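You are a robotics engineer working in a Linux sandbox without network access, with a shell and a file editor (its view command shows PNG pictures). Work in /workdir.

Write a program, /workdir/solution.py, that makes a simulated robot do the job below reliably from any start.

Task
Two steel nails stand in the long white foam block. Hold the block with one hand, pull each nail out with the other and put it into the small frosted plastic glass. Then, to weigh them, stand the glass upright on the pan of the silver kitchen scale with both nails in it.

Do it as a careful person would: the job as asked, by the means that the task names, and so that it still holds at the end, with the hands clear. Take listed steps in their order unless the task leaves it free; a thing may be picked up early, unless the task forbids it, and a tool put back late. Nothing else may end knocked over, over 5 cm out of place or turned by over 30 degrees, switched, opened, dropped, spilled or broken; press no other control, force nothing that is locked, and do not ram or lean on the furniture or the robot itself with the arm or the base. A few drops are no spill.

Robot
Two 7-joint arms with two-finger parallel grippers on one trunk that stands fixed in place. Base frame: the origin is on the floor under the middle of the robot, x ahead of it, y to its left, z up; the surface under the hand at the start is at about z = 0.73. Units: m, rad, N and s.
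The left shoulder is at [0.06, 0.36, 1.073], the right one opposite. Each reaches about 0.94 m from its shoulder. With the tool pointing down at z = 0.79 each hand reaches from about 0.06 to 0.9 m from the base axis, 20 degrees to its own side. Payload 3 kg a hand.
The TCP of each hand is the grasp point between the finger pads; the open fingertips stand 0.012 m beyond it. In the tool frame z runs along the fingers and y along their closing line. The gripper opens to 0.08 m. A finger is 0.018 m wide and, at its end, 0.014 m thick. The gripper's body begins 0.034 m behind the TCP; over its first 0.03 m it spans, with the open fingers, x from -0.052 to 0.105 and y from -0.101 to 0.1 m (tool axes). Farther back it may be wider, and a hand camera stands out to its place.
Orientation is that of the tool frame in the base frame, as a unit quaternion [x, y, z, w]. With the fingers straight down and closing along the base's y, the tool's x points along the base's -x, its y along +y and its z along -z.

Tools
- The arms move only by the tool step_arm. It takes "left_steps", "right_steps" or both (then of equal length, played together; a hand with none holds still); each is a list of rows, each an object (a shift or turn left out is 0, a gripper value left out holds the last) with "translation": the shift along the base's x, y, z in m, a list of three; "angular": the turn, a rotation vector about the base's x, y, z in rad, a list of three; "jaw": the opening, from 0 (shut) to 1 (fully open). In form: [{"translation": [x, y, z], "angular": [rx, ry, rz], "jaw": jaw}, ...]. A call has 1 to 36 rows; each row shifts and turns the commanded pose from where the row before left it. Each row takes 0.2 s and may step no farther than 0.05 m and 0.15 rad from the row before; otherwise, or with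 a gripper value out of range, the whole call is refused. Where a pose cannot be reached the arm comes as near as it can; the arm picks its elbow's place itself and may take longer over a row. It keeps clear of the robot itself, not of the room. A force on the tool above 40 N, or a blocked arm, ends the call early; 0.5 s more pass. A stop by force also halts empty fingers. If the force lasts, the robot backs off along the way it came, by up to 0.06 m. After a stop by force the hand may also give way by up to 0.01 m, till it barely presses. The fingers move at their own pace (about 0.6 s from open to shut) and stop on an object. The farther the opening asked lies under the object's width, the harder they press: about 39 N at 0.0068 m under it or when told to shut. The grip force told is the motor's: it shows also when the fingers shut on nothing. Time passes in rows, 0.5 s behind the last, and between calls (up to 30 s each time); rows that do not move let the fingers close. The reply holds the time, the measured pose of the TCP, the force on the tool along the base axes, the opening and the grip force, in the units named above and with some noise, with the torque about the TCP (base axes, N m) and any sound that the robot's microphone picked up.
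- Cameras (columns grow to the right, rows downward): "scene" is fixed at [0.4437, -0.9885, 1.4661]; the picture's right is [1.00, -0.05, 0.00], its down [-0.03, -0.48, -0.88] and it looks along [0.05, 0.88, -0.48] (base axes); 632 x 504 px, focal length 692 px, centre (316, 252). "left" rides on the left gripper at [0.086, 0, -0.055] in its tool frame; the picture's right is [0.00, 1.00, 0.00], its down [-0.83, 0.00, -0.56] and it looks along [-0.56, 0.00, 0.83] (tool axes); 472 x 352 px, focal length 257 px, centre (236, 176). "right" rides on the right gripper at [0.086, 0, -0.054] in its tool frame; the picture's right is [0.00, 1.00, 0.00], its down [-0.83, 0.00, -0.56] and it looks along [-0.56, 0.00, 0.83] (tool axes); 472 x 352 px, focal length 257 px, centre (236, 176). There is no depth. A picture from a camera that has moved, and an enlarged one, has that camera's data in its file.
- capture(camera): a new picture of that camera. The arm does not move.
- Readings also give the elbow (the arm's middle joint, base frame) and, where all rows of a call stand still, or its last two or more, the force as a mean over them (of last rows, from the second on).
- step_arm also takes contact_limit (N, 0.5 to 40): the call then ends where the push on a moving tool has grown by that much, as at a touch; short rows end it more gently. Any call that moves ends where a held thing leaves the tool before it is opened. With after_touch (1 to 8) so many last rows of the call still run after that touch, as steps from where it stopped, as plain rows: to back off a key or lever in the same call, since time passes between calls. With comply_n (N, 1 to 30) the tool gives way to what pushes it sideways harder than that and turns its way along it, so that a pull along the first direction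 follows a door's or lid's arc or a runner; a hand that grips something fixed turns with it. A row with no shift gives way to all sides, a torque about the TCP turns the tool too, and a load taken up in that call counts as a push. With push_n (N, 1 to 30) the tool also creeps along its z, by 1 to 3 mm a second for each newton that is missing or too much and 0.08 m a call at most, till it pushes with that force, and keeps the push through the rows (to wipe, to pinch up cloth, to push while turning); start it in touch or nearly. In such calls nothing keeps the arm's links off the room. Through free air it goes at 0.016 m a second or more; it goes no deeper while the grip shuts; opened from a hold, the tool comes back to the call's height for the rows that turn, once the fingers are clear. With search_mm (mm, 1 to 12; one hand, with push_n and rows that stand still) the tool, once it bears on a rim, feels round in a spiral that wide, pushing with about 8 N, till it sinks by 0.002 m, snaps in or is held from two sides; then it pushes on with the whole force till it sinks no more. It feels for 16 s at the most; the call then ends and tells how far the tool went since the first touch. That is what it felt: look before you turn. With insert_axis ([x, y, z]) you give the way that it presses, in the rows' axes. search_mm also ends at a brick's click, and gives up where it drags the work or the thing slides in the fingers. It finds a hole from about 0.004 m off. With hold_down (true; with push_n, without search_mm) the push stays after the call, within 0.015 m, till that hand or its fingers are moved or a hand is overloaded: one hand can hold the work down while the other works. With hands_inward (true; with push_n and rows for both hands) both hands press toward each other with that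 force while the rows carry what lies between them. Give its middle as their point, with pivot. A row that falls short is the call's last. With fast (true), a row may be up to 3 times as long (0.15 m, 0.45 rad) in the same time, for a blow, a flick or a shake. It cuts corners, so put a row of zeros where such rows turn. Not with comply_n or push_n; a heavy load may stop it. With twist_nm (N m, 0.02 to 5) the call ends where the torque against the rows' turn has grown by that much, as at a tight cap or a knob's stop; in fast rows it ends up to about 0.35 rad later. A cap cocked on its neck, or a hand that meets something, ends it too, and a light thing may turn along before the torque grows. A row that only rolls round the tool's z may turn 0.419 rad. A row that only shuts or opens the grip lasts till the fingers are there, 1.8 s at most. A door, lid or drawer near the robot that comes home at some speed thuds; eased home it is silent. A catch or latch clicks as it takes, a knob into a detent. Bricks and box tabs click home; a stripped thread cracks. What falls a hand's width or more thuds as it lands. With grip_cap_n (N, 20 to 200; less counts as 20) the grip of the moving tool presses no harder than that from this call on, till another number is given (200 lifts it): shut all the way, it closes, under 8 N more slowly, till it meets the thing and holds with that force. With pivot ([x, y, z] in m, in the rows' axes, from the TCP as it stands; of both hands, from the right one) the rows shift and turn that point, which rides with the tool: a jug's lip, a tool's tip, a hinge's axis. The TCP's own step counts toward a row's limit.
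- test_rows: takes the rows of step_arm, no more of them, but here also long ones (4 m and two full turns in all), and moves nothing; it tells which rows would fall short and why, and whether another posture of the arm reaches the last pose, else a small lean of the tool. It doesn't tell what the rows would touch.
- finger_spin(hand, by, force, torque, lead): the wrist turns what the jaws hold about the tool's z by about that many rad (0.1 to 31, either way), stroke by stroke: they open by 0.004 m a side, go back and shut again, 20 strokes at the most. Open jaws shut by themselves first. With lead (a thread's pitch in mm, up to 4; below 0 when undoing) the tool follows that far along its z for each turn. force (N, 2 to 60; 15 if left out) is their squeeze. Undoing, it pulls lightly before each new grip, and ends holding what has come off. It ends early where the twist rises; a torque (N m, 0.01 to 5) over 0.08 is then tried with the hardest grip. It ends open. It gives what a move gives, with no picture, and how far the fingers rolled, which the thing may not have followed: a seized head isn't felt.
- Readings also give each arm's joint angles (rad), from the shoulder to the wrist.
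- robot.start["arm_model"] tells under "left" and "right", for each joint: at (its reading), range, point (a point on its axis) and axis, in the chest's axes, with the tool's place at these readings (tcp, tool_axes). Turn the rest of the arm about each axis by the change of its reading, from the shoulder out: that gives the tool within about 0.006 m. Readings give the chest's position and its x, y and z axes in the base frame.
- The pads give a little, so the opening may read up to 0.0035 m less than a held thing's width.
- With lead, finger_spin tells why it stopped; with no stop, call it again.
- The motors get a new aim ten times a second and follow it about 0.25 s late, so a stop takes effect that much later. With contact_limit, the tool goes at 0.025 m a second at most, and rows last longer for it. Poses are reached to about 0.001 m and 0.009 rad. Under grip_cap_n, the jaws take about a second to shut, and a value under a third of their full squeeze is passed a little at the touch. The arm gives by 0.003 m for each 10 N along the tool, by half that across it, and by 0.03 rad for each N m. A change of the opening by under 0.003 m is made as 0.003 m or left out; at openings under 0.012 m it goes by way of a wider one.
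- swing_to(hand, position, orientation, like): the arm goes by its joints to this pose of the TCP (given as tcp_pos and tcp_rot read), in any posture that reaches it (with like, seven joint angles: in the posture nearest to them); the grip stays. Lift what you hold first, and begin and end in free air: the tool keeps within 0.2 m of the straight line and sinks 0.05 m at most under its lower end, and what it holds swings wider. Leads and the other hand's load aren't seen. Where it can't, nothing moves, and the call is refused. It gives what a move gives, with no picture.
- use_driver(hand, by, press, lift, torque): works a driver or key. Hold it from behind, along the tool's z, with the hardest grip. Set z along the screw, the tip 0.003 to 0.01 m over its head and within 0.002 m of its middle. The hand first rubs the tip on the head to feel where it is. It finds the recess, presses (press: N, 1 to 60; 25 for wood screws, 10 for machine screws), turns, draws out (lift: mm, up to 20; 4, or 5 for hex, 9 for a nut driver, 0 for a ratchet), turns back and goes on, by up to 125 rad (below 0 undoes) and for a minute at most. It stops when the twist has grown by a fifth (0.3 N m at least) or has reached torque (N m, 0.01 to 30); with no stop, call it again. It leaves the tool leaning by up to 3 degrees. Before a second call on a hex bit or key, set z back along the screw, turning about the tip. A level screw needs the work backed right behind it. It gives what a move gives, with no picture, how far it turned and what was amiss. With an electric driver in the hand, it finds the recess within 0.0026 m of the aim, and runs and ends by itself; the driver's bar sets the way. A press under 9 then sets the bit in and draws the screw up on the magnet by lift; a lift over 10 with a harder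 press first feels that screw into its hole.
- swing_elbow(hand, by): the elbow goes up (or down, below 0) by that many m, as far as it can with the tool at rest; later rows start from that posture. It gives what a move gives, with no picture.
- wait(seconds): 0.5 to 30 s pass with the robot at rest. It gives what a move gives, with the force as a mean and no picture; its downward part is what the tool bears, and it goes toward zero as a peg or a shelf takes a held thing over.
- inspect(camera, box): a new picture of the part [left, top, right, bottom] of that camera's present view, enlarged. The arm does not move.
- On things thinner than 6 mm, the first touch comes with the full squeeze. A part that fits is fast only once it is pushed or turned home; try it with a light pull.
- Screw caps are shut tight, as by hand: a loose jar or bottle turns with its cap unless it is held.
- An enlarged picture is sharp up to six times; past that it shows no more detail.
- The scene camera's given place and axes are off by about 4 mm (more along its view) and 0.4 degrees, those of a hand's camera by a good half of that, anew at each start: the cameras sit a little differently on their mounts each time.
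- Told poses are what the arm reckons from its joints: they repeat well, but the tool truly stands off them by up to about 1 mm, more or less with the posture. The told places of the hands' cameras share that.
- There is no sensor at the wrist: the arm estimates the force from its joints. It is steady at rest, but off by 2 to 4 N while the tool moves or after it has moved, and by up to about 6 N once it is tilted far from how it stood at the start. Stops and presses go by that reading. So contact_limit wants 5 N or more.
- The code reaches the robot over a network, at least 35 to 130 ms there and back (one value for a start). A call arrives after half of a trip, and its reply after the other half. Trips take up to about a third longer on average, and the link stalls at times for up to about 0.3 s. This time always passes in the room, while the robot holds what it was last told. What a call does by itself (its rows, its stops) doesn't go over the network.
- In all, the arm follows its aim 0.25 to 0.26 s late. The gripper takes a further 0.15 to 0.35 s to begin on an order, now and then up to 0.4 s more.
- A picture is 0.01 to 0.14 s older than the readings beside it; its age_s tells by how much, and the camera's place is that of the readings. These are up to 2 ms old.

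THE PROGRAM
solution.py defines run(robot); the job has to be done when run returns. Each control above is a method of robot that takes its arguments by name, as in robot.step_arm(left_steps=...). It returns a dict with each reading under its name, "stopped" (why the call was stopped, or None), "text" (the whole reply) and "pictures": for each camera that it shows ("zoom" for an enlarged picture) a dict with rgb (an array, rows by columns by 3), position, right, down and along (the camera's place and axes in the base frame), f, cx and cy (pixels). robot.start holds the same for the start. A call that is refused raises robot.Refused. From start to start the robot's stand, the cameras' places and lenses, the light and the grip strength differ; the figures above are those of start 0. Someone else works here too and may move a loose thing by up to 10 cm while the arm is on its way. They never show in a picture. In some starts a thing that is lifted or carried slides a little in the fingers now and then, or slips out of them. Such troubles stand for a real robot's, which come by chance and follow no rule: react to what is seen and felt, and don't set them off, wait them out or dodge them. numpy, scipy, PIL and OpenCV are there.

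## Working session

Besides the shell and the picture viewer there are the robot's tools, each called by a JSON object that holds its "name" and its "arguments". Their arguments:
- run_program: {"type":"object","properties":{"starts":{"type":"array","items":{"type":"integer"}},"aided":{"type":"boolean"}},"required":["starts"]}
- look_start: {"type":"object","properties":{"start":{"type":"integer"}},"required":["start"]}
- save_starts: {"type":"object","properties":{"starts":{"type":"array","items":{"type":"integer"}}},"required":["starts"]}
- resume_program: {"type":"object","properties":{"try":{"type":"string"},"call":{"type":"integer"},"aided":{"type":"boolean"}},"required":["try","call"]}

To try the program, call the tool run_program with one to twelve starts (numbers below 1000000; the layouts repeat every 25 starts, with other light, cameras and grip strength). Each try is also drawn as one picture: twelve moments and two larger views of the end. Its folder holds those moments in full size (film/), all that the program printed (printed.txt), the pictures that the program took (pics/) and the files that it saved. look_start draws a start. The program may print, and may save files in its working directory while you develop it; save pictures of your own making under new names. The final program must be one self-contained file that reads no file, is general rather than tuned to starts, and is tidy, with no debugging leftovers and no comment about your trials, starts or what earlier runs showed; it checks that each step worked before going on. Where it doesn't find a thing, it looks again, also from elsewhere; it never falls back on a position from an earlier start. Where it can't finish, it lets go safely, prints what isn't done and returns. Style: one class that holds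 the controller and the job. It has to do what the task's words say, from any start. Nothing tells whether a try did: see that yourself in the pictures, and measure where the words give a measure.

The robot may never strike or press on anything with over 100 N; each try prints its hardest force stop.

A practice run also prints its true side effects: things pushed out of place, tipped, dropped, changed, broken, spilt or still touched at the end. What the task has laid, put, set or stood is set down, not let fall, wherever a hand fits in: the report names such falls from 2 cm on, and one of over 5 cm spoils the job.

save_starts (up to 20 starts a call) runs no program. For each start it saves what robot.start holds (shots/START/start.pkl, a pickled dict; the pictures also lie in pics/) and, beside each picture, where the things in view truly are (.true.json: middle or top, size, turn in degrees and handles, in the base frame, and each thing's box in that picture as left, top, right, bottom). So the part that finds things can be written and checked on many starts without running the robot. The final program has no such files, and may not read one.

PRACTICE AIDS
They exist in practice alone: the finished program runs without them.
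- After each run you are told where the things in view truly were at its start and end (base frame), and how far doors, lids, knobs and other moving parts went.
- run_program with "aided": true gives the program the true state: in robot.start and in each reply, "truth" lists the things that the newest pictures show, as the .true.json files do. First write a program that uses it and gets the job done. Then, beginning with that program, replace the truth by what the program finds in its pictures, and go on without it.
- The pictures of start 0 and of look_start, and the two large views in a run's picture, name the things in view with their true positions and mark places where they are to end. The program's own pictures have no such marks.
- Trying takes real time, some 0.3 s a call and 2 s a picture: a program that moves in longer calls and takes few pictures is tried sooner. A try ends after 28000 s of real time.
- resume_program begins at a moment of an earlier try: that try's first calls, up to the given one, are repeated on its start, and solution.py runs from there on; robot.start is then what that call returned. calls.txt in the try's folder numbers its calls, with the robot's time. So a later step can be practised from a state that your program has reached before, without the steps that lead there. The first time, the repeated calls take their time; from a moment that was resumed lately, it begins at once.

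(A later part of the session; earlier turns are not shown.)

View /workdir/view/hands.png

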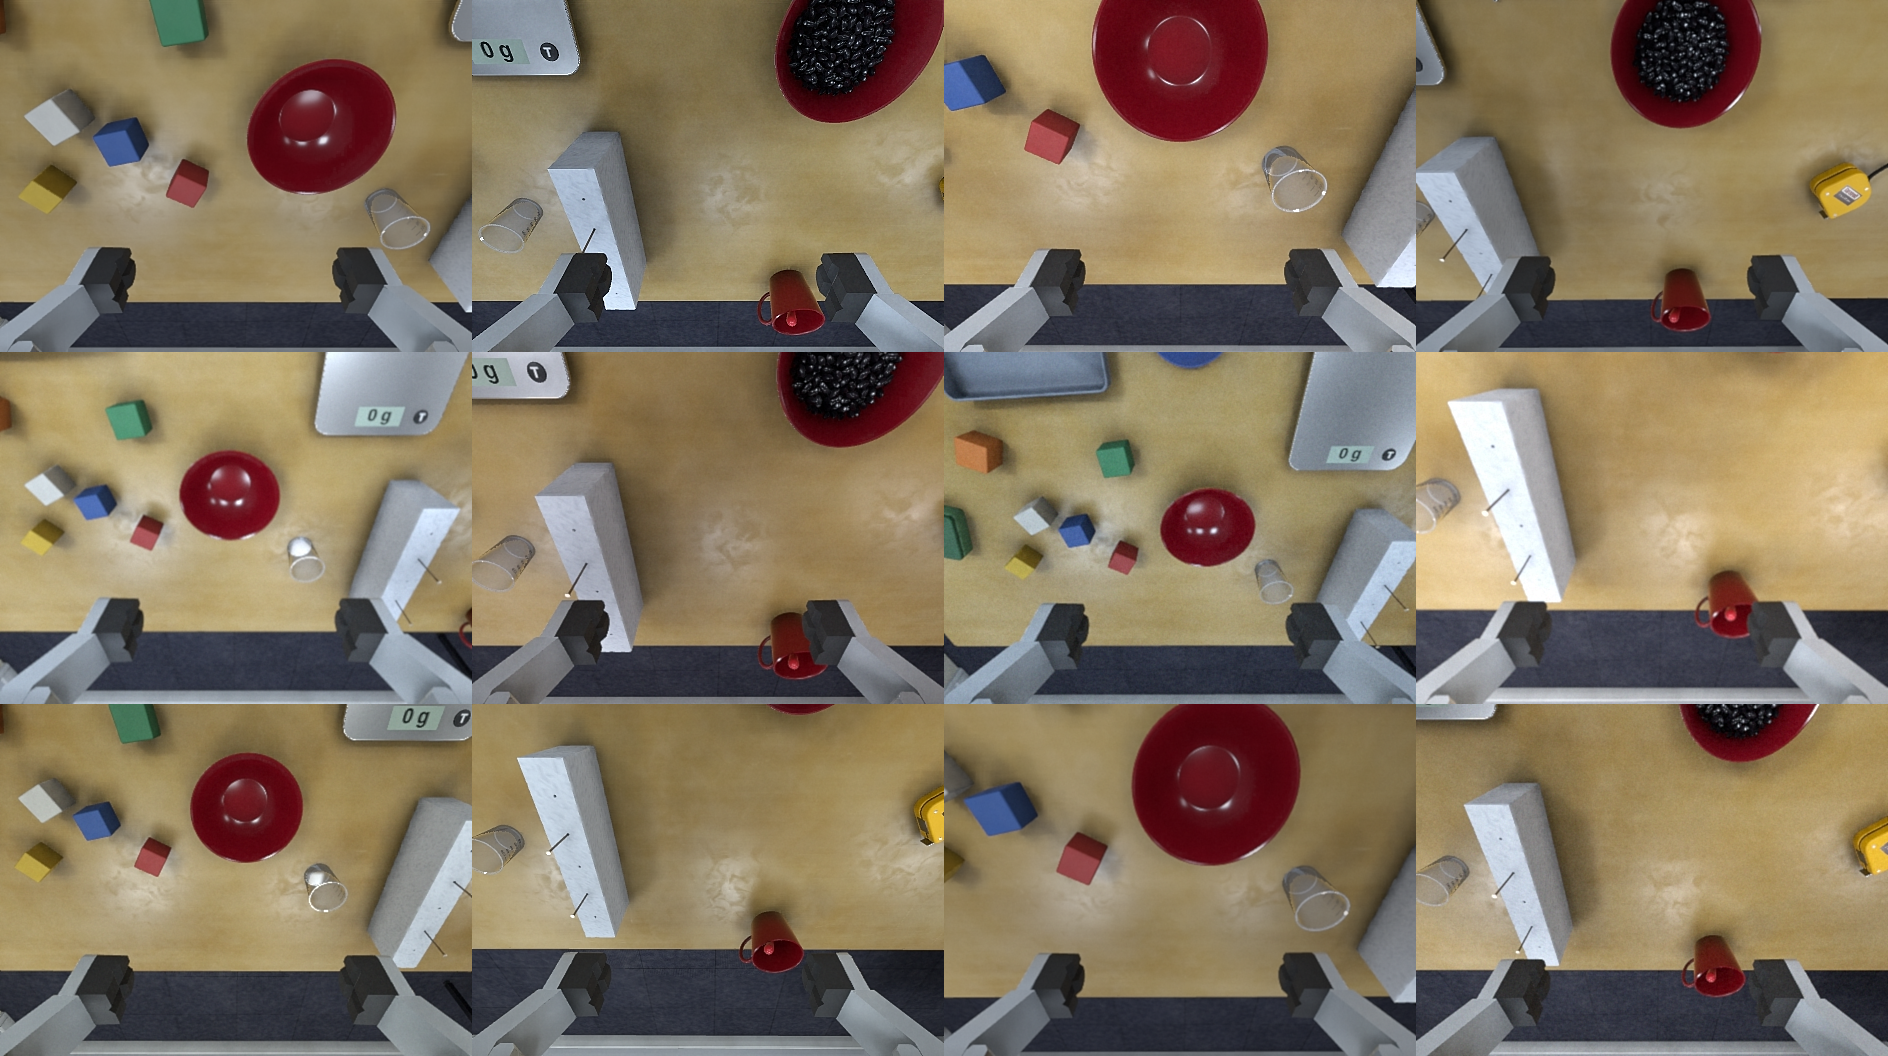

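View /workdir/view/scenes12.png

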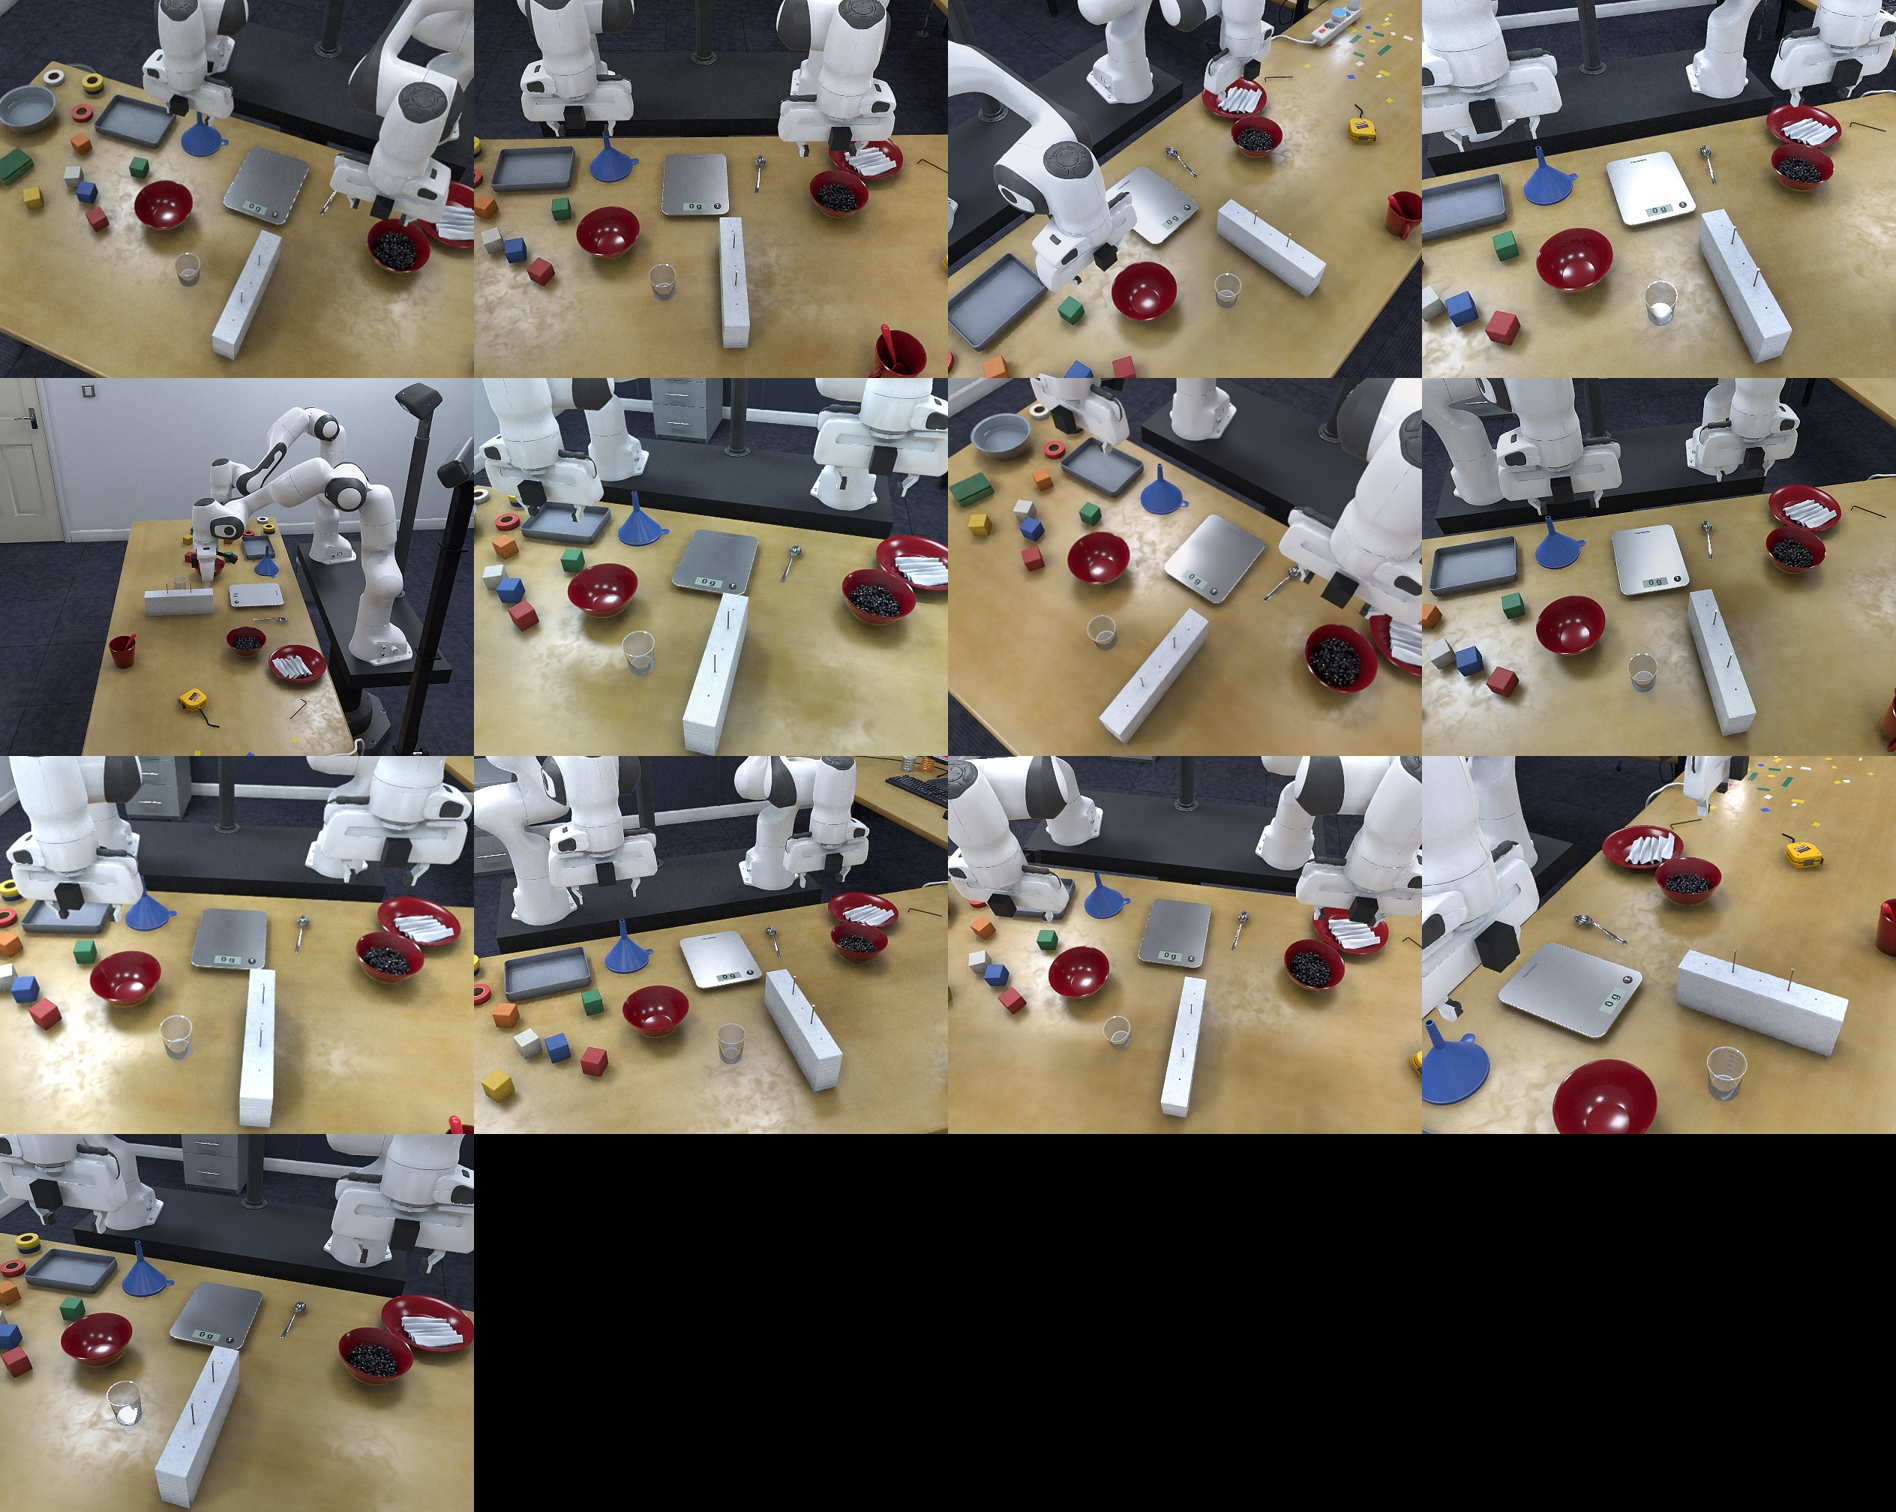

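```bash
mkdir -p /workdir/dev && cd /workdir && cat > dev/base.py <<'E'
import time, pickle
import numpy as np
from scipy.spatial.transform import Rotation as Rot

DOWN = np.diag([-1.0, 1.0, -1.0])
def orient(yaw=0.0, lean=0.0):
    """lean>0: fingers point toward the hand's own heading (away from camera side)"""
    return Rot.from_euler('z', yaw).as_matrix() @ Rot.from_euler('y', -lean).as_matrix() @ DOWN

class Ctl:
    def __init__(s, robot):
        s.robot = robot; s.last = robot.start
        s.cmd = {h: s.pose(h) for h in ('left', 'right')}
    def pose(s, h):
        return np.array(s.last[h+'_tcp_pos']), Rot.from_quat(s.last[h+'_tcp_rot']).as_matrix()
    def rows(s, h, p, R, jaw=None, step=0.04, turn=0.12, n=None):
        p0, R0 = s.cmd[h]
        d = np.asarray(p) - p0; w = Rot.from_matrix(R @ R0.T).as_rotvec()
        n = n or max(1, int(np.ceil(max(np.linalg.norm(d)/step, np.linalg.norm(w)/turn))))
        row = {'translation': (d/n).tolist(), 'angular': (w/n).tolist()}
        if jaw is not None: row['jaw'] = jaw
        return [dict(row) for _ in range(n)]
    def move(s, h, p=None, R=None, jaw=None, step=0.04, turn=0.12, n=None, **kw):
        p = s.cmd[h][0] if p is None else np.asarray(p, float); R = s.cmd[h][1] if R is None else R
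        rows = s.rows(h, p, R, jaw, step, turn, n)
        t=time.time()
        for i in range(0, len(rows), 36):
            s.last = s.robot.step_arm(**{h+'_steps': rows[i:i+36]}, **kw)
            if s.last['stopped']: break
        q, Q = s.pose(h)
        print(f"move {h} to {np.round(p,4)} err {np.round((q-p)*1000,1)} ang {np.linalg.norm(Rot.from_matrix(Q@R.T).as_rotvec()):.3f} F {s.last[h+'_contact_force']} w {s.last[h+'_gripper_width']} g {s.last[h+'_grip_force']} stop {s.last['stopped']} t {s.last['clock']} real {time.time()-t:.1f}")
        s.cmd[h] = (p, R) if not s.last['stopped'] else (q, Q)
        return s.last
    def test(s, h, p, R):
        r = s.robot.test_rows(**{h+'_steps': s.rows(h, p, R)})
        return r
def things(rep, name):
    return [t for t in rep['truth'] if name in t['name']]
E
cat > dev/e1.py <<'E'
def run(robot):
    c = Ctl(robot)
    print(robot.start.keys()); print(type(robot.start['truth'])); print(str(robot.start['truth'])[:600])
    y0 = 0.1
    r = c.move('left', [0.60, y0, 0.95], orient(0, 0.5))
    print(r['text']); print(r.keys(), r['pictures'].keys())
    r = c.move('left', [0.64, y0, 0.85], orient(0, 0.5))
    r = c.move('left', [0.64, y0, 0.80], orient(0, 0.5), step=0.02)
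    r = c.move('left', jaw=0.0, grip_cap_n=30)
    print(r['text'])
    for yaw in (0, 45, 90):
        for lean in (0, 0.4, 0.8):
            for x in (0.701, 0.795):
                t = c.test('right', [x, y0+0.003, 0.86], orient(np.radians(yaw), lean))
                print(yaw, lean, x, t['text'])
    robot.capture(camera='scene')
    z = robot.inspect(camera='left', box=[136, 100, 336, 250])
    print(z['text'], {k: (v.shape if k == 'rgb' else v) for k, v in z['pictures']['zoom'].items()})
    z = robot.inspect(camera='right', box=[0, 0, 472, 352])
    print(z['text'], {k: (v.shape if k == 'rgb' else v) for k, v in z['pictures']['zoom'].items()})
    z = robot.inspect(camera='right', box=[280, 170, 350, 250])
    print(z['text'], {k: (v.shape if k == 'rgb' else v) for k, v in z['pictures']['zoom'].items()})
E
cat dev/base.py dev/e1.py > solution.py
```

```text
(no output)
```

{"name": "run_program", "arguments": {"starts": [0], "aided": true}}

```text
start 0: the program ran to its end; ended at 9 s after 26 calls; force stops 0; side effects: foam block is still touched; picture: runs/003_start0/film.png
truly, at the start (base frame, m): polystyrene foam block middle [0.75, 0.1, 0.776], turned -180.0 degrees; frosted plastic glass middle [0.75, -0.05, 0.763], turned 90.0 degrees; kitchen scale pan top [0.412, 0.02, 0.748], turned 90.0 degrees; plastic bowl middle [0.62, -0.18, 0.761], turned 90.0 degrees; wooden cube middle [0.52, -0.312, 0.75], turned 98.0 degrees; wooden cube middle [0.705, -0.325, 0.75], turned 60.0 degrees; steel nail middle [0.701, 0.103, 0.835], turned -180.0 degrees; funnel middle [0.35, -0.2, 0.792], turned 110.0 degrees; plastic bowl middle [0.506, 0.374, 0.761], turned 90.0 degrees; wooden cube middle [0.645, -0.395, 0.75], turned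 102.0 degrees; kitchen scale tare button middle [0.516, 0.075, 0.749], slid to -0.0 (shut 0.0, open 0.002); kitchen scale middle [0.43, 0.02, 0.739], turned 90.0 degrees; teaspoon middle [0.39, 0.19, 0.737], turned 170.0 degrees; steel nail middle [0.795, 0.102, 0.835], turned -180.0 degrees; wooden cube middle [0.615, -0.455, 0.75], turned 117.0 degrees; sorting tray middle [0.37, -0.41, 0.745], turned 93.0 degrees
truly, at the end (base frame, m): polystyrene foam block middle [0.751, 0.099, 0.777], turned -180.0 degrees; frosted plastic glass middle [0.75, -0.05, 0.763], turned 90.0 degrees; kitchen scale pan top [0.412, 0.02, 0.748], turned 90.0 degrees; steel nail middle [0.702, 0.101, 0.833], turned 163.0 degrees; kitchen scale tare button middle [0.516, 0.075, 0.749], slid to -0.0 (shut 0.0, open 0.002); steel nail middle [0.796, 0.101, 0.833], turned 163.0 degrees; plastic bowl middle [0.62, -0.18, 0.761], turned 90.0 degrees; kitchen scale middle [0.43, 0.02, 0.739], turned 90.0 degrees; wooden cube middle [0.52, -0.312, 0.75], turned 98.0 degrees; teaspoon middle [0.39, 0.19, 0.737], turned 170.0 degrees; wooden cube middle [0.705, -0.325, 0.75], turned 60.0 degrees; plastic bowl middle [0.506, 0.374, 0.761], turned 90.0 degrees; funnel middle [0.35, -0.2, 0.792], turned 110.0 degrees; wooden cube middle [0.645, -0.395, 0.75], turned 102.0 degrees; wooden cube middle [0.615, -0.455, 0.75], turned 117.0 degrees; plastic spoon middle [0.932, 0.396, 0.785], turned 31.0 degrees
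truly, parts that move: kitchen scale tare button slides from 0 (shut) to 2 (open) mm: -0 at the start, -0 to -0 on the way, -0 at the end
om here; it does with the tool turned by [0.175, 0.175, 0.105] rad about the base axes)
45 0.4 0.795 every row is in reach
45 0.8 0.701 right hand would fall short: row 6, 7, 8, 9, 10 (row 6: the arm would meet the other arm; short by 0.015 m and 0.052 rad; no clear posture reaches the last pose from here; it does with the tool turned by [-0.087, 0.436, 0.262] rad about the base axes)
45 0.8 0.795 right hand would fall short: row 10 (row 10: the arm would meet the other arm; short by 0.023 m and 0.07 rad; no clear posture reaches the last pose from here)
90 0 0.701 right hand would fall short: row 8, 9, 10, 11, 12, 13, 14 (row 8: the arm would meet the other arm; short by 0.004 m and 0.017 rad; no clear posture reaches the last pose from here; it does with the tool turned by [0.524, 0.0, 0.0] rad about the base axes)
90 0 0.795 right hand would fall short: row 12, 13, 14 (row 12: the arm is stretched; short by 0.021 m and 0.087 rad; no clear posture reaches the last pose from here)
90 0.4 0.701 right hand would fall short: row 9, 10, 11, 12, 13, 14 (row 9: the arm would meet the other arm; short by 0.007 m and 0.035 rad; another posture of the arm reaches the last pose)
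90 0.4 0.795 right hand would fall short: row 14 (row 14: the arm is stretched; short by 0.026 m and 0.122 rad; no clear posture reaches the last pose from here)
90 0.8 0.701 right hand would fall short: row 11, 12, 13, 14, 15 (row 11: the arm would meet the other arm; short by 0.006 m and 0.035 rad; another posture of the arm reaches the last pose)
90 0.8 0.795 every row is in reach
2.35 times; it has an f, cx and cy of its own {'position': array([0.5382, 0.0994, 0.8085]), 'right': array([-1.4e-03,  1.0e+00,  8.0e-04]), 'down': array([0.4612, 0.    , 0.8874]), 'along': array([ 0.8874,  0.0017, -0.4612]), 'f': 603.8, 'cx': 236.0, 'cy': 178.3, 'age_s': 0.041, 'rgb': (352, 472, 3)}
1.00 times; it has an f, cx and cy of its own {'position': array([ 0.5121, -0.1549,  1.0334]), 'right': array([-0.0022,  1.    ,  0.0018]), 'down': array([8.267e-01, 8.000e-04, 5.626e-01]), 'along': array([ 0.5626,  0.0027, -0.8267]), 'f': 257.3, 'cx': 236.0, 'cy': 176.0, 'age_s': 0.03, 'rgb': (352, 472, 3)}
4.40 times; it has an f, cx and cy of its own {'position': array([ 0.5121, -0.1549,  1.0334]), 'right': array([-0.0022,  1.    ,  0.0018]), 'down': array([8.267e-01, 8.000e-04, 5.626e-01]), 'along': array([ 0.5626,  0.0026, -0.8267]), 'f': 1132.1, 'cx': -111.6, 'cy': 26.4, 'age_s': 0.023, 'rgb': (352, 472, 3)}
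```

```bash
cd /workdir && ls runs runs/003_start0 runs/003_start0/pics runs/003_start0/film && cat runs/003_start0/printed.txt | cut -c1-330 && cat runs/003_start0/calls.txt | cut -c1-200
```

```text
runs:
003_start0

runs/003_start0:
calls.txt
film
film.png
pics
printed.txt
solution.py

runs/003_start0/film:
00_0s.png
01_0s.png
02_8s.png
03_8s.png
04_8s.png
05_8s.png
06_9s.png
07_9s.png
08_9s.png
09_9s.png
10_9s.png
11_9s.png

runs/003_start0/pics:
000_left.json
000_left.png
000_right.json
000_right.png
000_scene.json
000_scene.png
024_scene.json
024_scene.png
025_zoom.json
025_zoom.png
026_zoom.json
026_zoom.png
027_zoom.json
027_zoom.png
dict_keys(['stopped', 'text', 'clock', 'left_tcp_pos', 'left_tcp_rot', 'left_contact_force', 'left_wrist_torque', 'left_gripper_width', 'left_grip_force', 'left_joint angles', 'left_elbow', 'right_tcp_pos', 'right_tcp_rot', 'right_contact_force', 'right_wrist_torque', 'right_gripper_width', 'right_grip_force', 'right_joint angle
<class 'list'>
[{'name': 'polystyrene foam block', 'centre': [0.75, 0.1, 0.776], 'size': [0.272, 0.05, 0.093], 'yaw': -180.0, 'tilt': 0, 'foot_top_z': [0.73, 0.823]}, {'name': 'frosted plastic glass', 'centre': [0.75, -0.05, 0.763], 'size': [0.058, 0.058, 0.066], 'yaw': 90.0, 'tilt': 0, 'foot_top_z': [0.73, 0.796]}, {'name': 'kitchen scale pan
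move left to [0.6  0.1  0.95] err [ 0.1 -0.3  0.9] ang 0.006 F [0.4, 0.3, 3.5] w 0.0799 g 0.0 stop None t 1.8 real 1.6
clock: 1.8
left_tcp_pos: [0.6001, 0.0997, 0.9509]
left_tcp_rot: [-0.002, 0.969, 0.0, 0.245]
left_contact_force: [0.4, 0.3, 3.5]
left_wrist_torque: [-0.08, 0.17, 0.15]
left_gripper_width: 0.0799
left_grip_force: 0.0
left_joint angles: [0.22, 0.209, 0.199, 2.264, -0.845, 0.309, 1.175]
left_elbow: [0.1981, 0.313, 1.3649]
right_tcp_pos: [0.5978, -0.1555, 0.9787]
right_tcp_rot: [-0.001, 1.0, 0.0, 0.001]
right_contact_force: [-0.3, 0.0, 1.1]
right_wrist_torque: [0.0, 0.02, -0.07]
right_gripper_width: 0.0799
right_grip_force: 0.0
right_joint angles: [0.291, 0.187, 0.075, 2.08, -0.017, 0.874, 0.374]
right_elbow: [0.1921, -0.3141, 1.368]
left joints allow a turn about the tool's z of: [5.061, -0.873]
chest position: [-0.0001, 0.0002, 1.073]
chest axes: [[1.0, 0.0, 0.0002], [0.0, 1.0, -0.0002], [-0.0002, 0.0002, 1.0]]
dict_keys(['stopped', 'text', 'clock', 'left_tcp_pos', 'left_tcp_rot', 'left_contact_force', 'left_wrist_torque', 'left_gripper_width', 'left_grip_force', 'left_joint angles', 'left_elbow', 'right_tcp_pos', 'right_tcp_rot', 'right_contact_force', 'right_wrist_torque', 'right_gripper_width', 'right_grip_force', 'right_joint angle
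move left to [0.64 0.1  0.85] err [-1.1 -1.1 -0.3] ang 0.006 F [-0.2, 0.5, 1.9] w 0.0799 g 0.1 stop None t 2.9 real 1.1
move left to [0.64 0.1  0.8 ] err [-0.3  0.   0.7] ang 0.005 F [-0.9, 2.4, 2.2] w 0.0799 g 0.0 stop None t 4.0 real 1.2
move left to [0.64 0.1  0.8 ] err [-0.8  0.   0.6] ang 0.006 F [0.6, 1.8, 6.4] w 0.0323 g 25.2 stop None t 7.6 real 5.9
clock: 7.6
left_tcp_pos: [0.6392, 0.1, 0.8006]
left_tcp_rot: [-0.001, 0.97, 0.0, 0.245]
left_contact_force: [0.6, 1.8, 6.4]
left_mean force: [0.07, 1.75, 3.74]
left_wrist_torque: [-0.1, 0.0, 0.17]
left_gripper_width: 0.0323
left_grip_force: 25.2
left_joint angles: [0.401, 0.634, -0.065, 2.002, -1.264, 0.136, 1.59]
left_elbow: [0.295, 0.266, 1.279]
right_tcp_pos: [0.598, -0.1558, 0.9786]
right_tcp_rot: [-0.001, 1.0, 0.0, 0.0]
right_contact_force: [1.3, -1.2, 0.3]
right_mean force: [1.17, -1.28, 0.38]
right_wrist_torque: [0.23, 0.19, 0.02]
right_gripper_width: 0.0799
right_grip_force: 0.0
right_joint angles: [0.291, 0.187, 0.075, 2.08, -0.017, 0.874, 0.374]
right_elbow: [0.1921, -0.3141, 1.368]
left joints allow a turn about the tool's z of: [5.236, -2.443]
chest position: [0.0, -0.0, 1.073]
chest axes: [[1.0, 0.0, 0.0001], [0.0, 1.0, 0.0], [-0.0001, 0.0, 1.0]]
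heard: pop
0 0 0.701 right hand would fall short: row 7, 8 (row 7: the arm would meet the other arm; short by 0.038 m and 0.0 rad; no clear posture reaches the last pose from here; it does with the tool turned by [0.524, 0.0, 0.0] rad about the base axes)
0 0 0.795 right hand would fall short: row 8, 9 (row 8: the arm is stretched; short by 0.031 m and 0.0 rad; no clear posture reaches the last pose from here)
0 0.4 0.701 right hand would fall short: row 7, 8 (row 7: the arm would meet the other arm; short by 0.037 m and 0.052 rad; no clear posture reaches the last pose from here; it does with the tool turned by [0.349, 0.367, 0.14] rad about the base axes)
0 0.4 0.795 right hand would fall short: row 8, 9 (row 8: the arm would meet the other arm; short by 0.01 m and 0.017 rad; no clear posture reaches the last pose from here)
0 0.8 0.701 right hand would fall short: row 6, 7, 8 (row 6: the arm would meet the other arm; short by 0.019 m and 0.052 rad; no clear posture reaches the last pose from here)
0 0.8 0.795 right hand would fall short: row 9 (row 9: the arm would meet the other arm; short by 0.039 m and 0.087 rad; no clear posture reaches the last pose from here)
45 0 0.701 right hand would fall short: row 5, 6, 7, 8 (row 5: the arm would meet the other arm; short by 0.017 m and 0.035 rad; no clear posture reaches the last pose from here; it does with the tool turned by [0.524, 0.0, 0.0] rad about the base axes)
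45 0 0.795 right hand would fall short: row 8, 9 (row 8: the arm is stretched; short by 0.031 m and 0.07 rad; no clear posture reaches the last pose from here)
45 0.4 0.701 right hand would fall short: row 5, 6, 7, 8 (row 5: the arm would meet the other arm; short by 0.019 m and 0.052 rad; no clear posture reaches the last pose from here; it does with the tool turned by [0.175, 0.175, 0.105] rad about the base axes)
45 0.4 0.795 every row is in reach
45 0.8 0.701 right hand would fall short: row 6, 7, 8, 9, 10 (row 6: the arm would meet the other arm; short by 0.015 m and 0.052 rad; no clear posture reaches the last pose from here; it does with the tool turned by [-0.087, 0.436, 0.262] rad about the base axes)
45 0.8 0.795 right hand would fall short: row 10 (row 10: the arm would meet the other arm; short by 0.023 m and 0.07 rad; no clear posture reaches the last pose from here)
90 0 0.701 right hand would fall short: row 8, 9, 10, 11, 12, 13, 14 (row 8: the arm would meet the other arm; short by 0.004 m and 0.017 rad; no clear posture reaches the last pose from here; it does with the tool turned by [0.524, 0.0, 0.0] rad about the base axes)
90 0 0.795 right hand would fall short: row 12, 13, 14 (row 12: the arm is stretched; short by 0.021 m and 0.087 rad; no clear posture reaches the last pose from here)
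90 0.4 0.701 right hand would fall short: row 9, 10, 11, 12, 13, 14 (row 9: the arm would meet the other arm; short by 0.007 m and 0.035 rad; another posture of the arm reaches the last pose)
90 0.4 0.795 right hand would fall short: row 14 (row 14: the arm is stretched; short by 0.026 m and 0.122 rad; no clear posture reaches the last pose from here)
90 0.8 0.701 right hand would fall short: row 11, 12, 13, 14, 15 (row 11: the arm would meet the other arm; short by 0.006 m and 0.035 rad; another posture of the arm reaches the last pose)
90 0.8 0.795 every row is in reach
2.35 times; it has an f, cx and cy of its own {'position': array([0.5382, 0.0994, 0.8085]), 'right': array([-1.4e-03,  1.0e+00,  8.0e-04]), 'down': array([0.4612, 0.    , 0.8874]), 'along': array([ 0.8874,  0.0017, -0.4612]), 'f': 603.8, 'cx': 236.0, 'cy': 178.3, 'age_s': 0.041, 'rgb': (352, 472, 3)}
1.00 times; it has an f, cx and cy of its own {'position': array([ 0.5121, -0.1549,  1.0334]), 'right': array([-0.0022,  1.    ,  0.0018]), 'down': array([8.267e-01, 8.000e-04, 5.626e-01]), 'along': array([ 0.5626,  0.0027, -0.8267]), 'f': 257.3, 'cx': 236.0, 'cy': 176.0, 'age_s': 0.03, 'rgb': (352, 472, 3)}
4.40 times; it has an f, cx and cy of its own {'position': array([ 0.5121, -0.1549,  1.0334]), 'right': array([-0.0022,  1.    ,  0.0018]), 'down': array([8.267e-01, 8.000e-04, 5.626e-01]), 'along': array([ 0.5626,  0.0026, -0.8267]), 'f': 1132.1, 'cx': -111.6, 'cy': 26.4, 'age_s': 0.023, 'rgb': (352, 472, 3)}
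1 1.8 s step_arm
2 2.9 s step_arm
3 4.0 s step_arm
4 7.6 s step_arm
5 7.6 s test_rows
6 7.7 s test_rows
7 7.7 s test_rows
8 7.8 s test_rows
9 7.8 s test_rows
10 7.9 s test_rows
11 7.9 s test_rows
12 8.0 s test_rows
13 8.1 s test_rows
14 8.3 s test_rows
15 8.3 s test_rows
16 8.4 s test_rows
17 8.4 s test_rows
18 8.5 s test_rows
19 8.5 s test_rows
20 8.6 s test_rows
21 8.6 s test_rows
22 8.7 s test_rows
23 8.7 s capture
24 8.8 s inspect
25 8.9 s inspect
26 8.9 s inspect
```

View /workdir/runs/003_start0/film.png

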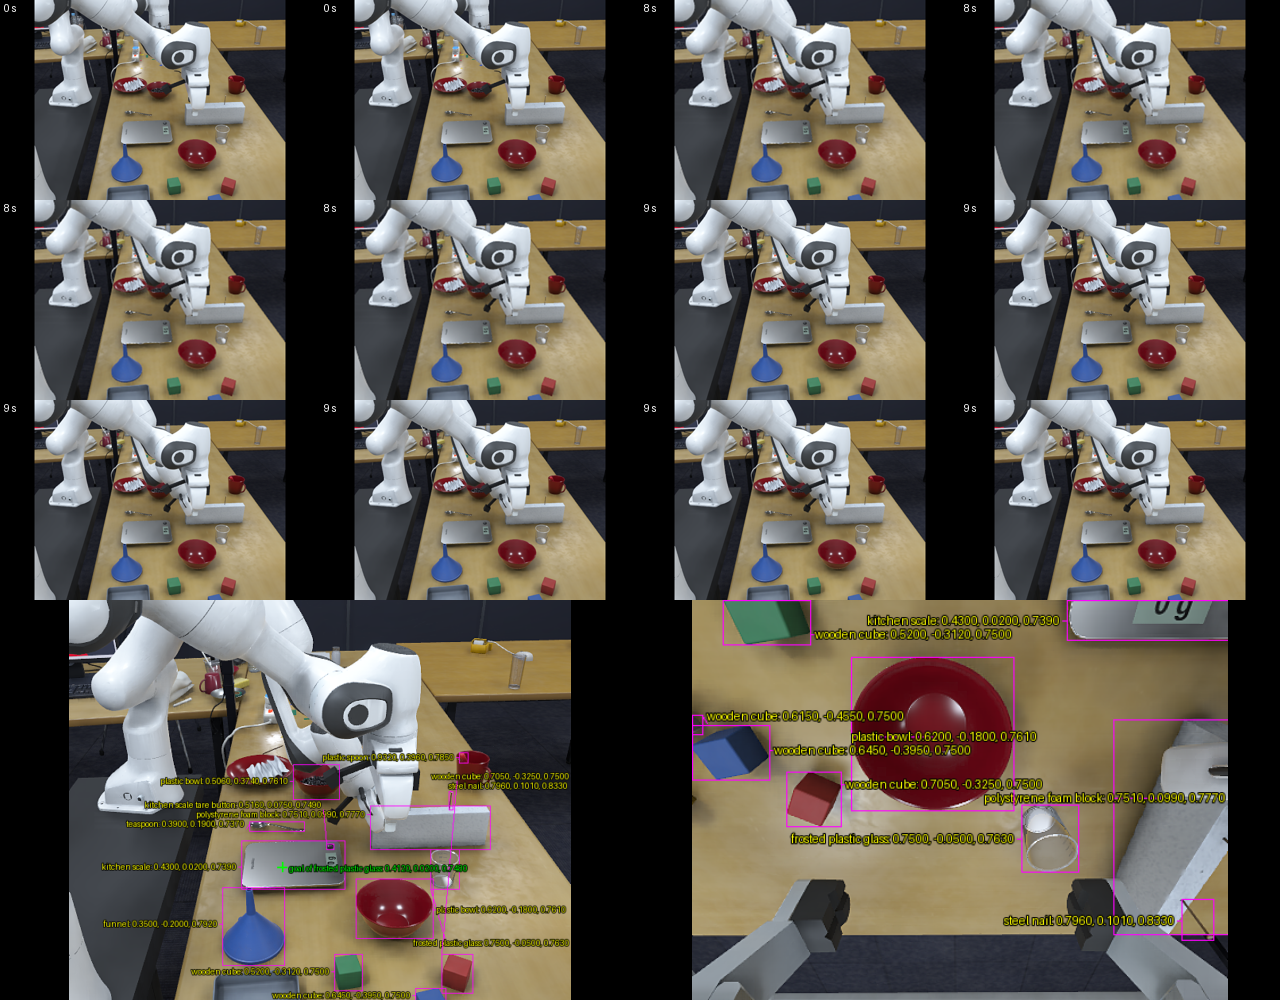

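```bash
cd /workdir && cat > dev/mont.py <<'E'
import sys
from PIL import Image, ImageDraw
def mont(files, out, cols=4, scale=1.0):
    ims=[Image.open(f).convert('RGB') for f in files]
    w=int(max(i.width for i in ims)*scale); h=int(max(i.height for i in ims)*scale)
    rows=(len(ims)+cols-1)//cols
    M=Image.new('RGB',(w*min(cols,len(ims)),h*rows))
    for k,(i,f) in enumerate(zip(ims,files)):
        i=i.resize((int(i.width*scale),int(i.height*scale)),Image.LANCZOS)
        ImageDraw.Draw(i).text((3,3),'/'.join(f.split('/')[-3:]).replace('/pics',''),fill=(255,255,0))
        M.paste(i,(w*(k%cols),h*(k//cols)))
    M.save(out)
if __name__=='__main__':
    mont(sys.argv[4:], sys.argv[1], int(sys.argv[2]), float(sys.argv[3]))
E
python3 dev/mont.py view/m.png 2 1.0 runs/003_start0/pics/024_scene.png runs/003_start0/pics/02[567]_zoom.png; cat runs/003_start0/printed.txt | sed -n 1p;  grep dict_keys runs/003_start0/printed.txt | tail -1
```

```text
dict_keys(['stopped', 'text', 'clock', 'left_tcp_pos', 'left_tcp_rot', 'left_contact_force', 'left_wrist_torque', 'left_gripper_width', 'left_grip_force', 'left_joint angles', 'left_elbow', 'right_tcp_pos', 'right_tcp_rot', 'right_contact_force', 'right_wrist_torque', 'right_gripper_width', 'right_grip_force', 'right_joint angles', 'right_elbow', 'chest position', 'chest axes', 'truth', 'pictures', 'arm_model'])
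dict_keys(['stopped', 'text', 'clock', 'left_tcp_pos', 'left_tcp_rot', 'left_contact_force', 'left_wrist_torque', 'left_gripper_width', 'left_grip_force', 'left_joint angles', 'left_elbow', 'right_tcp_pos', 'right_tcp_rot', 'right_contact_force', 'right_wrist_torque', 'right_gripper_width', 'right_grip_force', 'right_joint angles', 'right_elbow', "left joints allow a turn about the tool's z of", 'chest position', 'chest axes', 'truth', 'pictures']) dict_keys([])
```

View /workdir/view/m.png

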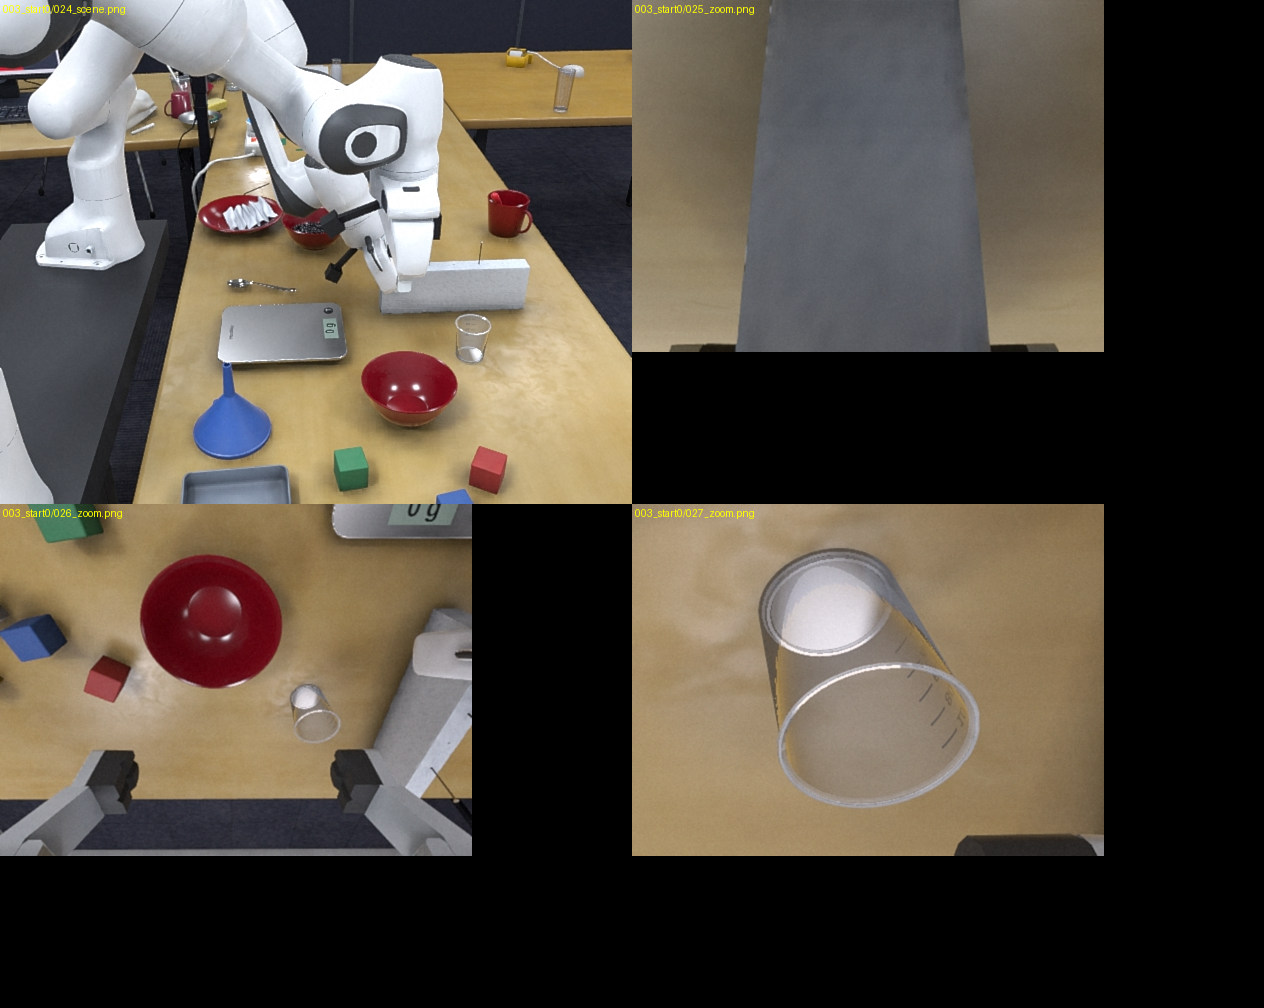

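```bash
cd /workdir && cat >> dev/base.py <<'E'
def brief(r):
    out = []
    for t in r.get('truth', []):
        if any(w in t['name'] for w in ('foam', 'nail', 'glass')):
            out.append(f"{t['name'].split()[-1]} {t['centre']} sz{t['size']} y{t['yaw']} t{t['tilt']}")
    heard = [l for l in r['text'].split('\n') if 'heard' in l]
    print('     ', '; '.join(out), heard)
E
cat > dev/e2.py <<'E'
def run(robot):
    c = Ctl(robot)
    y0 = things(robot.start, 'foam')[0]['centre'][1]
    c.move('right', [0.60, -0.25, 1.0])
    r = c.move('left', [0.60, y0, 0.95], orient(0, 0.5))
    r = c.move('left', [0.64, y0, 0.85], orient(0, 0.5))
    r = c.move('left', [0.64, y0, 0.80], orient(0, 0.5), step=0.02)
    brief(r)
    for w in (0.056, 0.052, 0.049, 0.046, 0.043, 0.040, 0.037, 0.034, 0.031, 0.028, 0.06):
        r = c.move('left', jaw=w/0.08, n=3); brief(r)
        if w in (0.052, 0.043, 0.031, 0.06):
            robot.inspect(camera='scene', box=[370, 220, 540, 330])
E
cat dev/base.py dev/e2.py > solution.py
```

```text
(no output)
```

{"name": "run_program", "arguments": {"starts": [0], "aided": true}}

```text
start 0: the program ran to its end; ended at 22 s after 19 calls; force stops 0; side effects: none; picture: runs/004_start0/film.png
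truly, at the start (base frame, m): polystyrene foam block middle [0.75, 0.1, 0.776], turned -180.0 degrees; frosted plastic glass middle [0.75, -0.05, 0.763], turned 90.0 degrees; kitchen scale pan top [0.412, 0.02, 0.748], turned 90.0 degrees; plastic bowl middle [0.62, -0.18, 0.761], turned 90.0 degrees; wooden cube middle [0.52, -0.312, 0.75], turned 98.0 degrees; wooden cube middle [0.705, -0.325, 0.75], turned 60.0 degrees; steel nail middle [0.701, 0.103, 0.835], turned -180.0 degrees; funnel middle [0.35, -0.2, 0.792], turned 110.0 degrees; plastic bowl middle [0.506, 0.374, 0.761], turned 90.0 degrees; wooden cube middle [0.645, -0.395, 0.75], turned 102.0 degrees; kitchen scale tare button middle [0.516, 0.075, 0.749], slid to -0.0 (shut 0.0, open 0.002); kitchen scale middle [0.43, 0.02, 0.739], turned 90.0 degrees; teaspoon middle [0.39, 0.19, 0.737], turned 170.0 degrees; steel nail middle [0.795, 0.102, 0.835], turned -180.0 degrees; wooden cube middle [0.615, -0.455, 0.75], turned 117.0 degrees; sorting tray middle [0.37, -0.41, 0.745], turned 93.0 degrees
truly, at the end (base frame, m): polystyrene foam block middle [0.751, 0.1, 0.776], turned -180.0 degrees; frosted plastic glass middle [0.75, -0.05, 0.763], turned 90.0 degrees; kitchen scale pan top [0.412, 0.02, 0.748], turned 90.0 degrees; steel nail middle [0.702, 0.102, 0.833], turned 163.0 degrees; kitchen scale tare button middle [0.516, 0.075, 0.749], slid to -0.0 (shut 0.0, open 0.002); steel nail middle [0.796, 0.101, 0.833], turned -171.0 degrees; kitchen scale middle [0.43, 0.02, 0.739], turned 90.0 degrees; plastic bowl middle [0.62, -0.18, 0.761], turned 90.0 degrees; wooden cube middle [0.52, -0.312, 0.75], turned 98.0 degrees; wooden cube middle [0.705, -0.325, 0.75], turned 60.0 degrees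; wooden cube middle [0.645, -0.395, 0.75], turned 102.0 degrees; teaspoon middle [0.39, 0.19, 0.737], turned 170.0 degrees; plastic bowl middle [0.506, 0.374, 0.761], turned 90.0 degrees; wooden cube middle [0.615, -0.455, 0.75], turned 117.0 degrees; funnel middle [0.35, -0.2, 0.792], turned 110.0 degrees; wooden cube middle [0.51, -0.502, 0.75], turned 68.0 degrees
truly, parts that move: kitchen scale tare button slides from 0 (shut) to 2 (open) mm: -0 at the start, -0 to -0 on the way, -0 at the end
35] sz[0.005, 0.005, 0.073] y-180.0 t0 ['heard: pop']
move left to [0.6395 0.0996 0.8005] err [-0.1  0.   0.1] ang 0.003 F [-0.8, 0.9, 1.6] w 0.0406 g 4.6 stop None t 13.5 real 3.2
      block [0.75, 0.1, 0.777] sz[0.272, 0.05, 0.093] y-180.0 t0; glass [0.75, -0.05, 0.763] sz[0.058, 0.058, 0.066] y90.0 t0; nail [0.702, 0.102, 0.833] sz[0.005, 0.005, 0.073] y-180.0 t0; nail [0.795, 0.101, 0.833] sz[0.005, 0.005, 0.073] y-180.0 t0 ['heard: snap']
move left to [0.6395 0.0996 0.8005] err [-0.3  0.   0.5] ang 0.003 F [-2.0, 0.4, 4.3] w 0.038 g 7.2 stop stopped in row 3 (left hand): the held thing left the tool; the commanded pose is now the measured one t 15.6 real 6.0
      block [0.751, 0.1, 0.777] sz[0.272, 0.05, 0.093] y-180.0 t0; glass [0.75, -0.05, 0.763] sz[0.058, 0.058, 0.066] y90.0 t0; nail [0.702, 0.102, 0.833] sz[0.005, 0.005, 0.073] y-180.0 t0; nail [0.795, 0.101, 0.833] sz[0.005, 0.005, 0.073] y-180.0 t0 ['heard: pop']
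move left to [0.6392 0.0996 0.801 ] err [-0.1 -0.1  0.5] ang 0.002 F [-2.1, -0.6, 2.0] w 0.036 g 10.4 stop None t 17.1 real 4.7
      block [0.751, 0.1, 0.777] sz[0.272, 0.05, 0.093] y-180.0 t0; glass [0.75, -0.05, 0.763] sz[0.058, 0.058, 0.066] y90.0 t0; nail [0.702, 0.101, 0.833] sz[0.005, 0.005, 0.073] y-180.0 t0; nail [0.796, 0.101, 0.833] sz[0.005, 0.005, 0.073] y-180.0 t0 ['heard: snap']
move left to [0.6392 0.0996 0.801 ] err [-0.2 -0.1  0.8] ang 0.002 F [-1.9, -0.3, 2.7] w 0.034 g 15.3 stop None t 18.5 real 4.2
      block [0.751, 0.1, 0.777] sz[0.272, 0.05, 0.093] y-180.0 t0; glass [0.75, -0.05, 0.763] sz[0.058, 0.058, 0.066] y90.0 t0; nail [0.702, 0.101, 0.833] sz[0.005, 0.005, 0.073] y-180.0 t0; nail [0.796, 0.101, 0.833] sz[0.005, 0.005, 0.073] y-180.0 t0 []
move left to [0.6392 0.0996 0.801 ] err [-0.3  0.   0.9] ang 0.002 F [-2.6, -0.4, 1.8] w 0.0323 g 24.4 stop None t 19.9 real 4.1
      block [0.751, 0.1, 0.777] sz[0.272, 0.05, 0.093] y-180.0 t0; glass [0.75, -0.05, 0.763] sz[0.058, 0.058, 0.066] y90.0 t0; nail [0.702, 0.101, 0.833] sz[0.005, 0.005, 0.073] y166.0 t0; nail [0.796, 0.101, 0.833] sz[0.005, 0.005, 0.073] y-175.0 t0 ['heard: pop']
move left to [0.6392 0.0996 0.801 ] err [-0.4 -0.1 -0.4] ang 0.002 F [-2.7, 2.5, 2.7] w 0.0604 g 0.1 stop None t 21.4 real 3.8
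      block [0.751, 0.1, 0.776] sz[0.272, 0.05, 0.093] y-180.0 t0; glass [0.75, -0.05, 0.763] sz[0.058, 0.058, 0.066] y90.0 t0; nail [0.702, 0.102, 0.833] sz[0.005, 0.005, 0.073] y163.0 t0; nail [0.796, 0.101, 0.833] sz[0.005, 0.005, 0.073] y-171.0 t0 []
```

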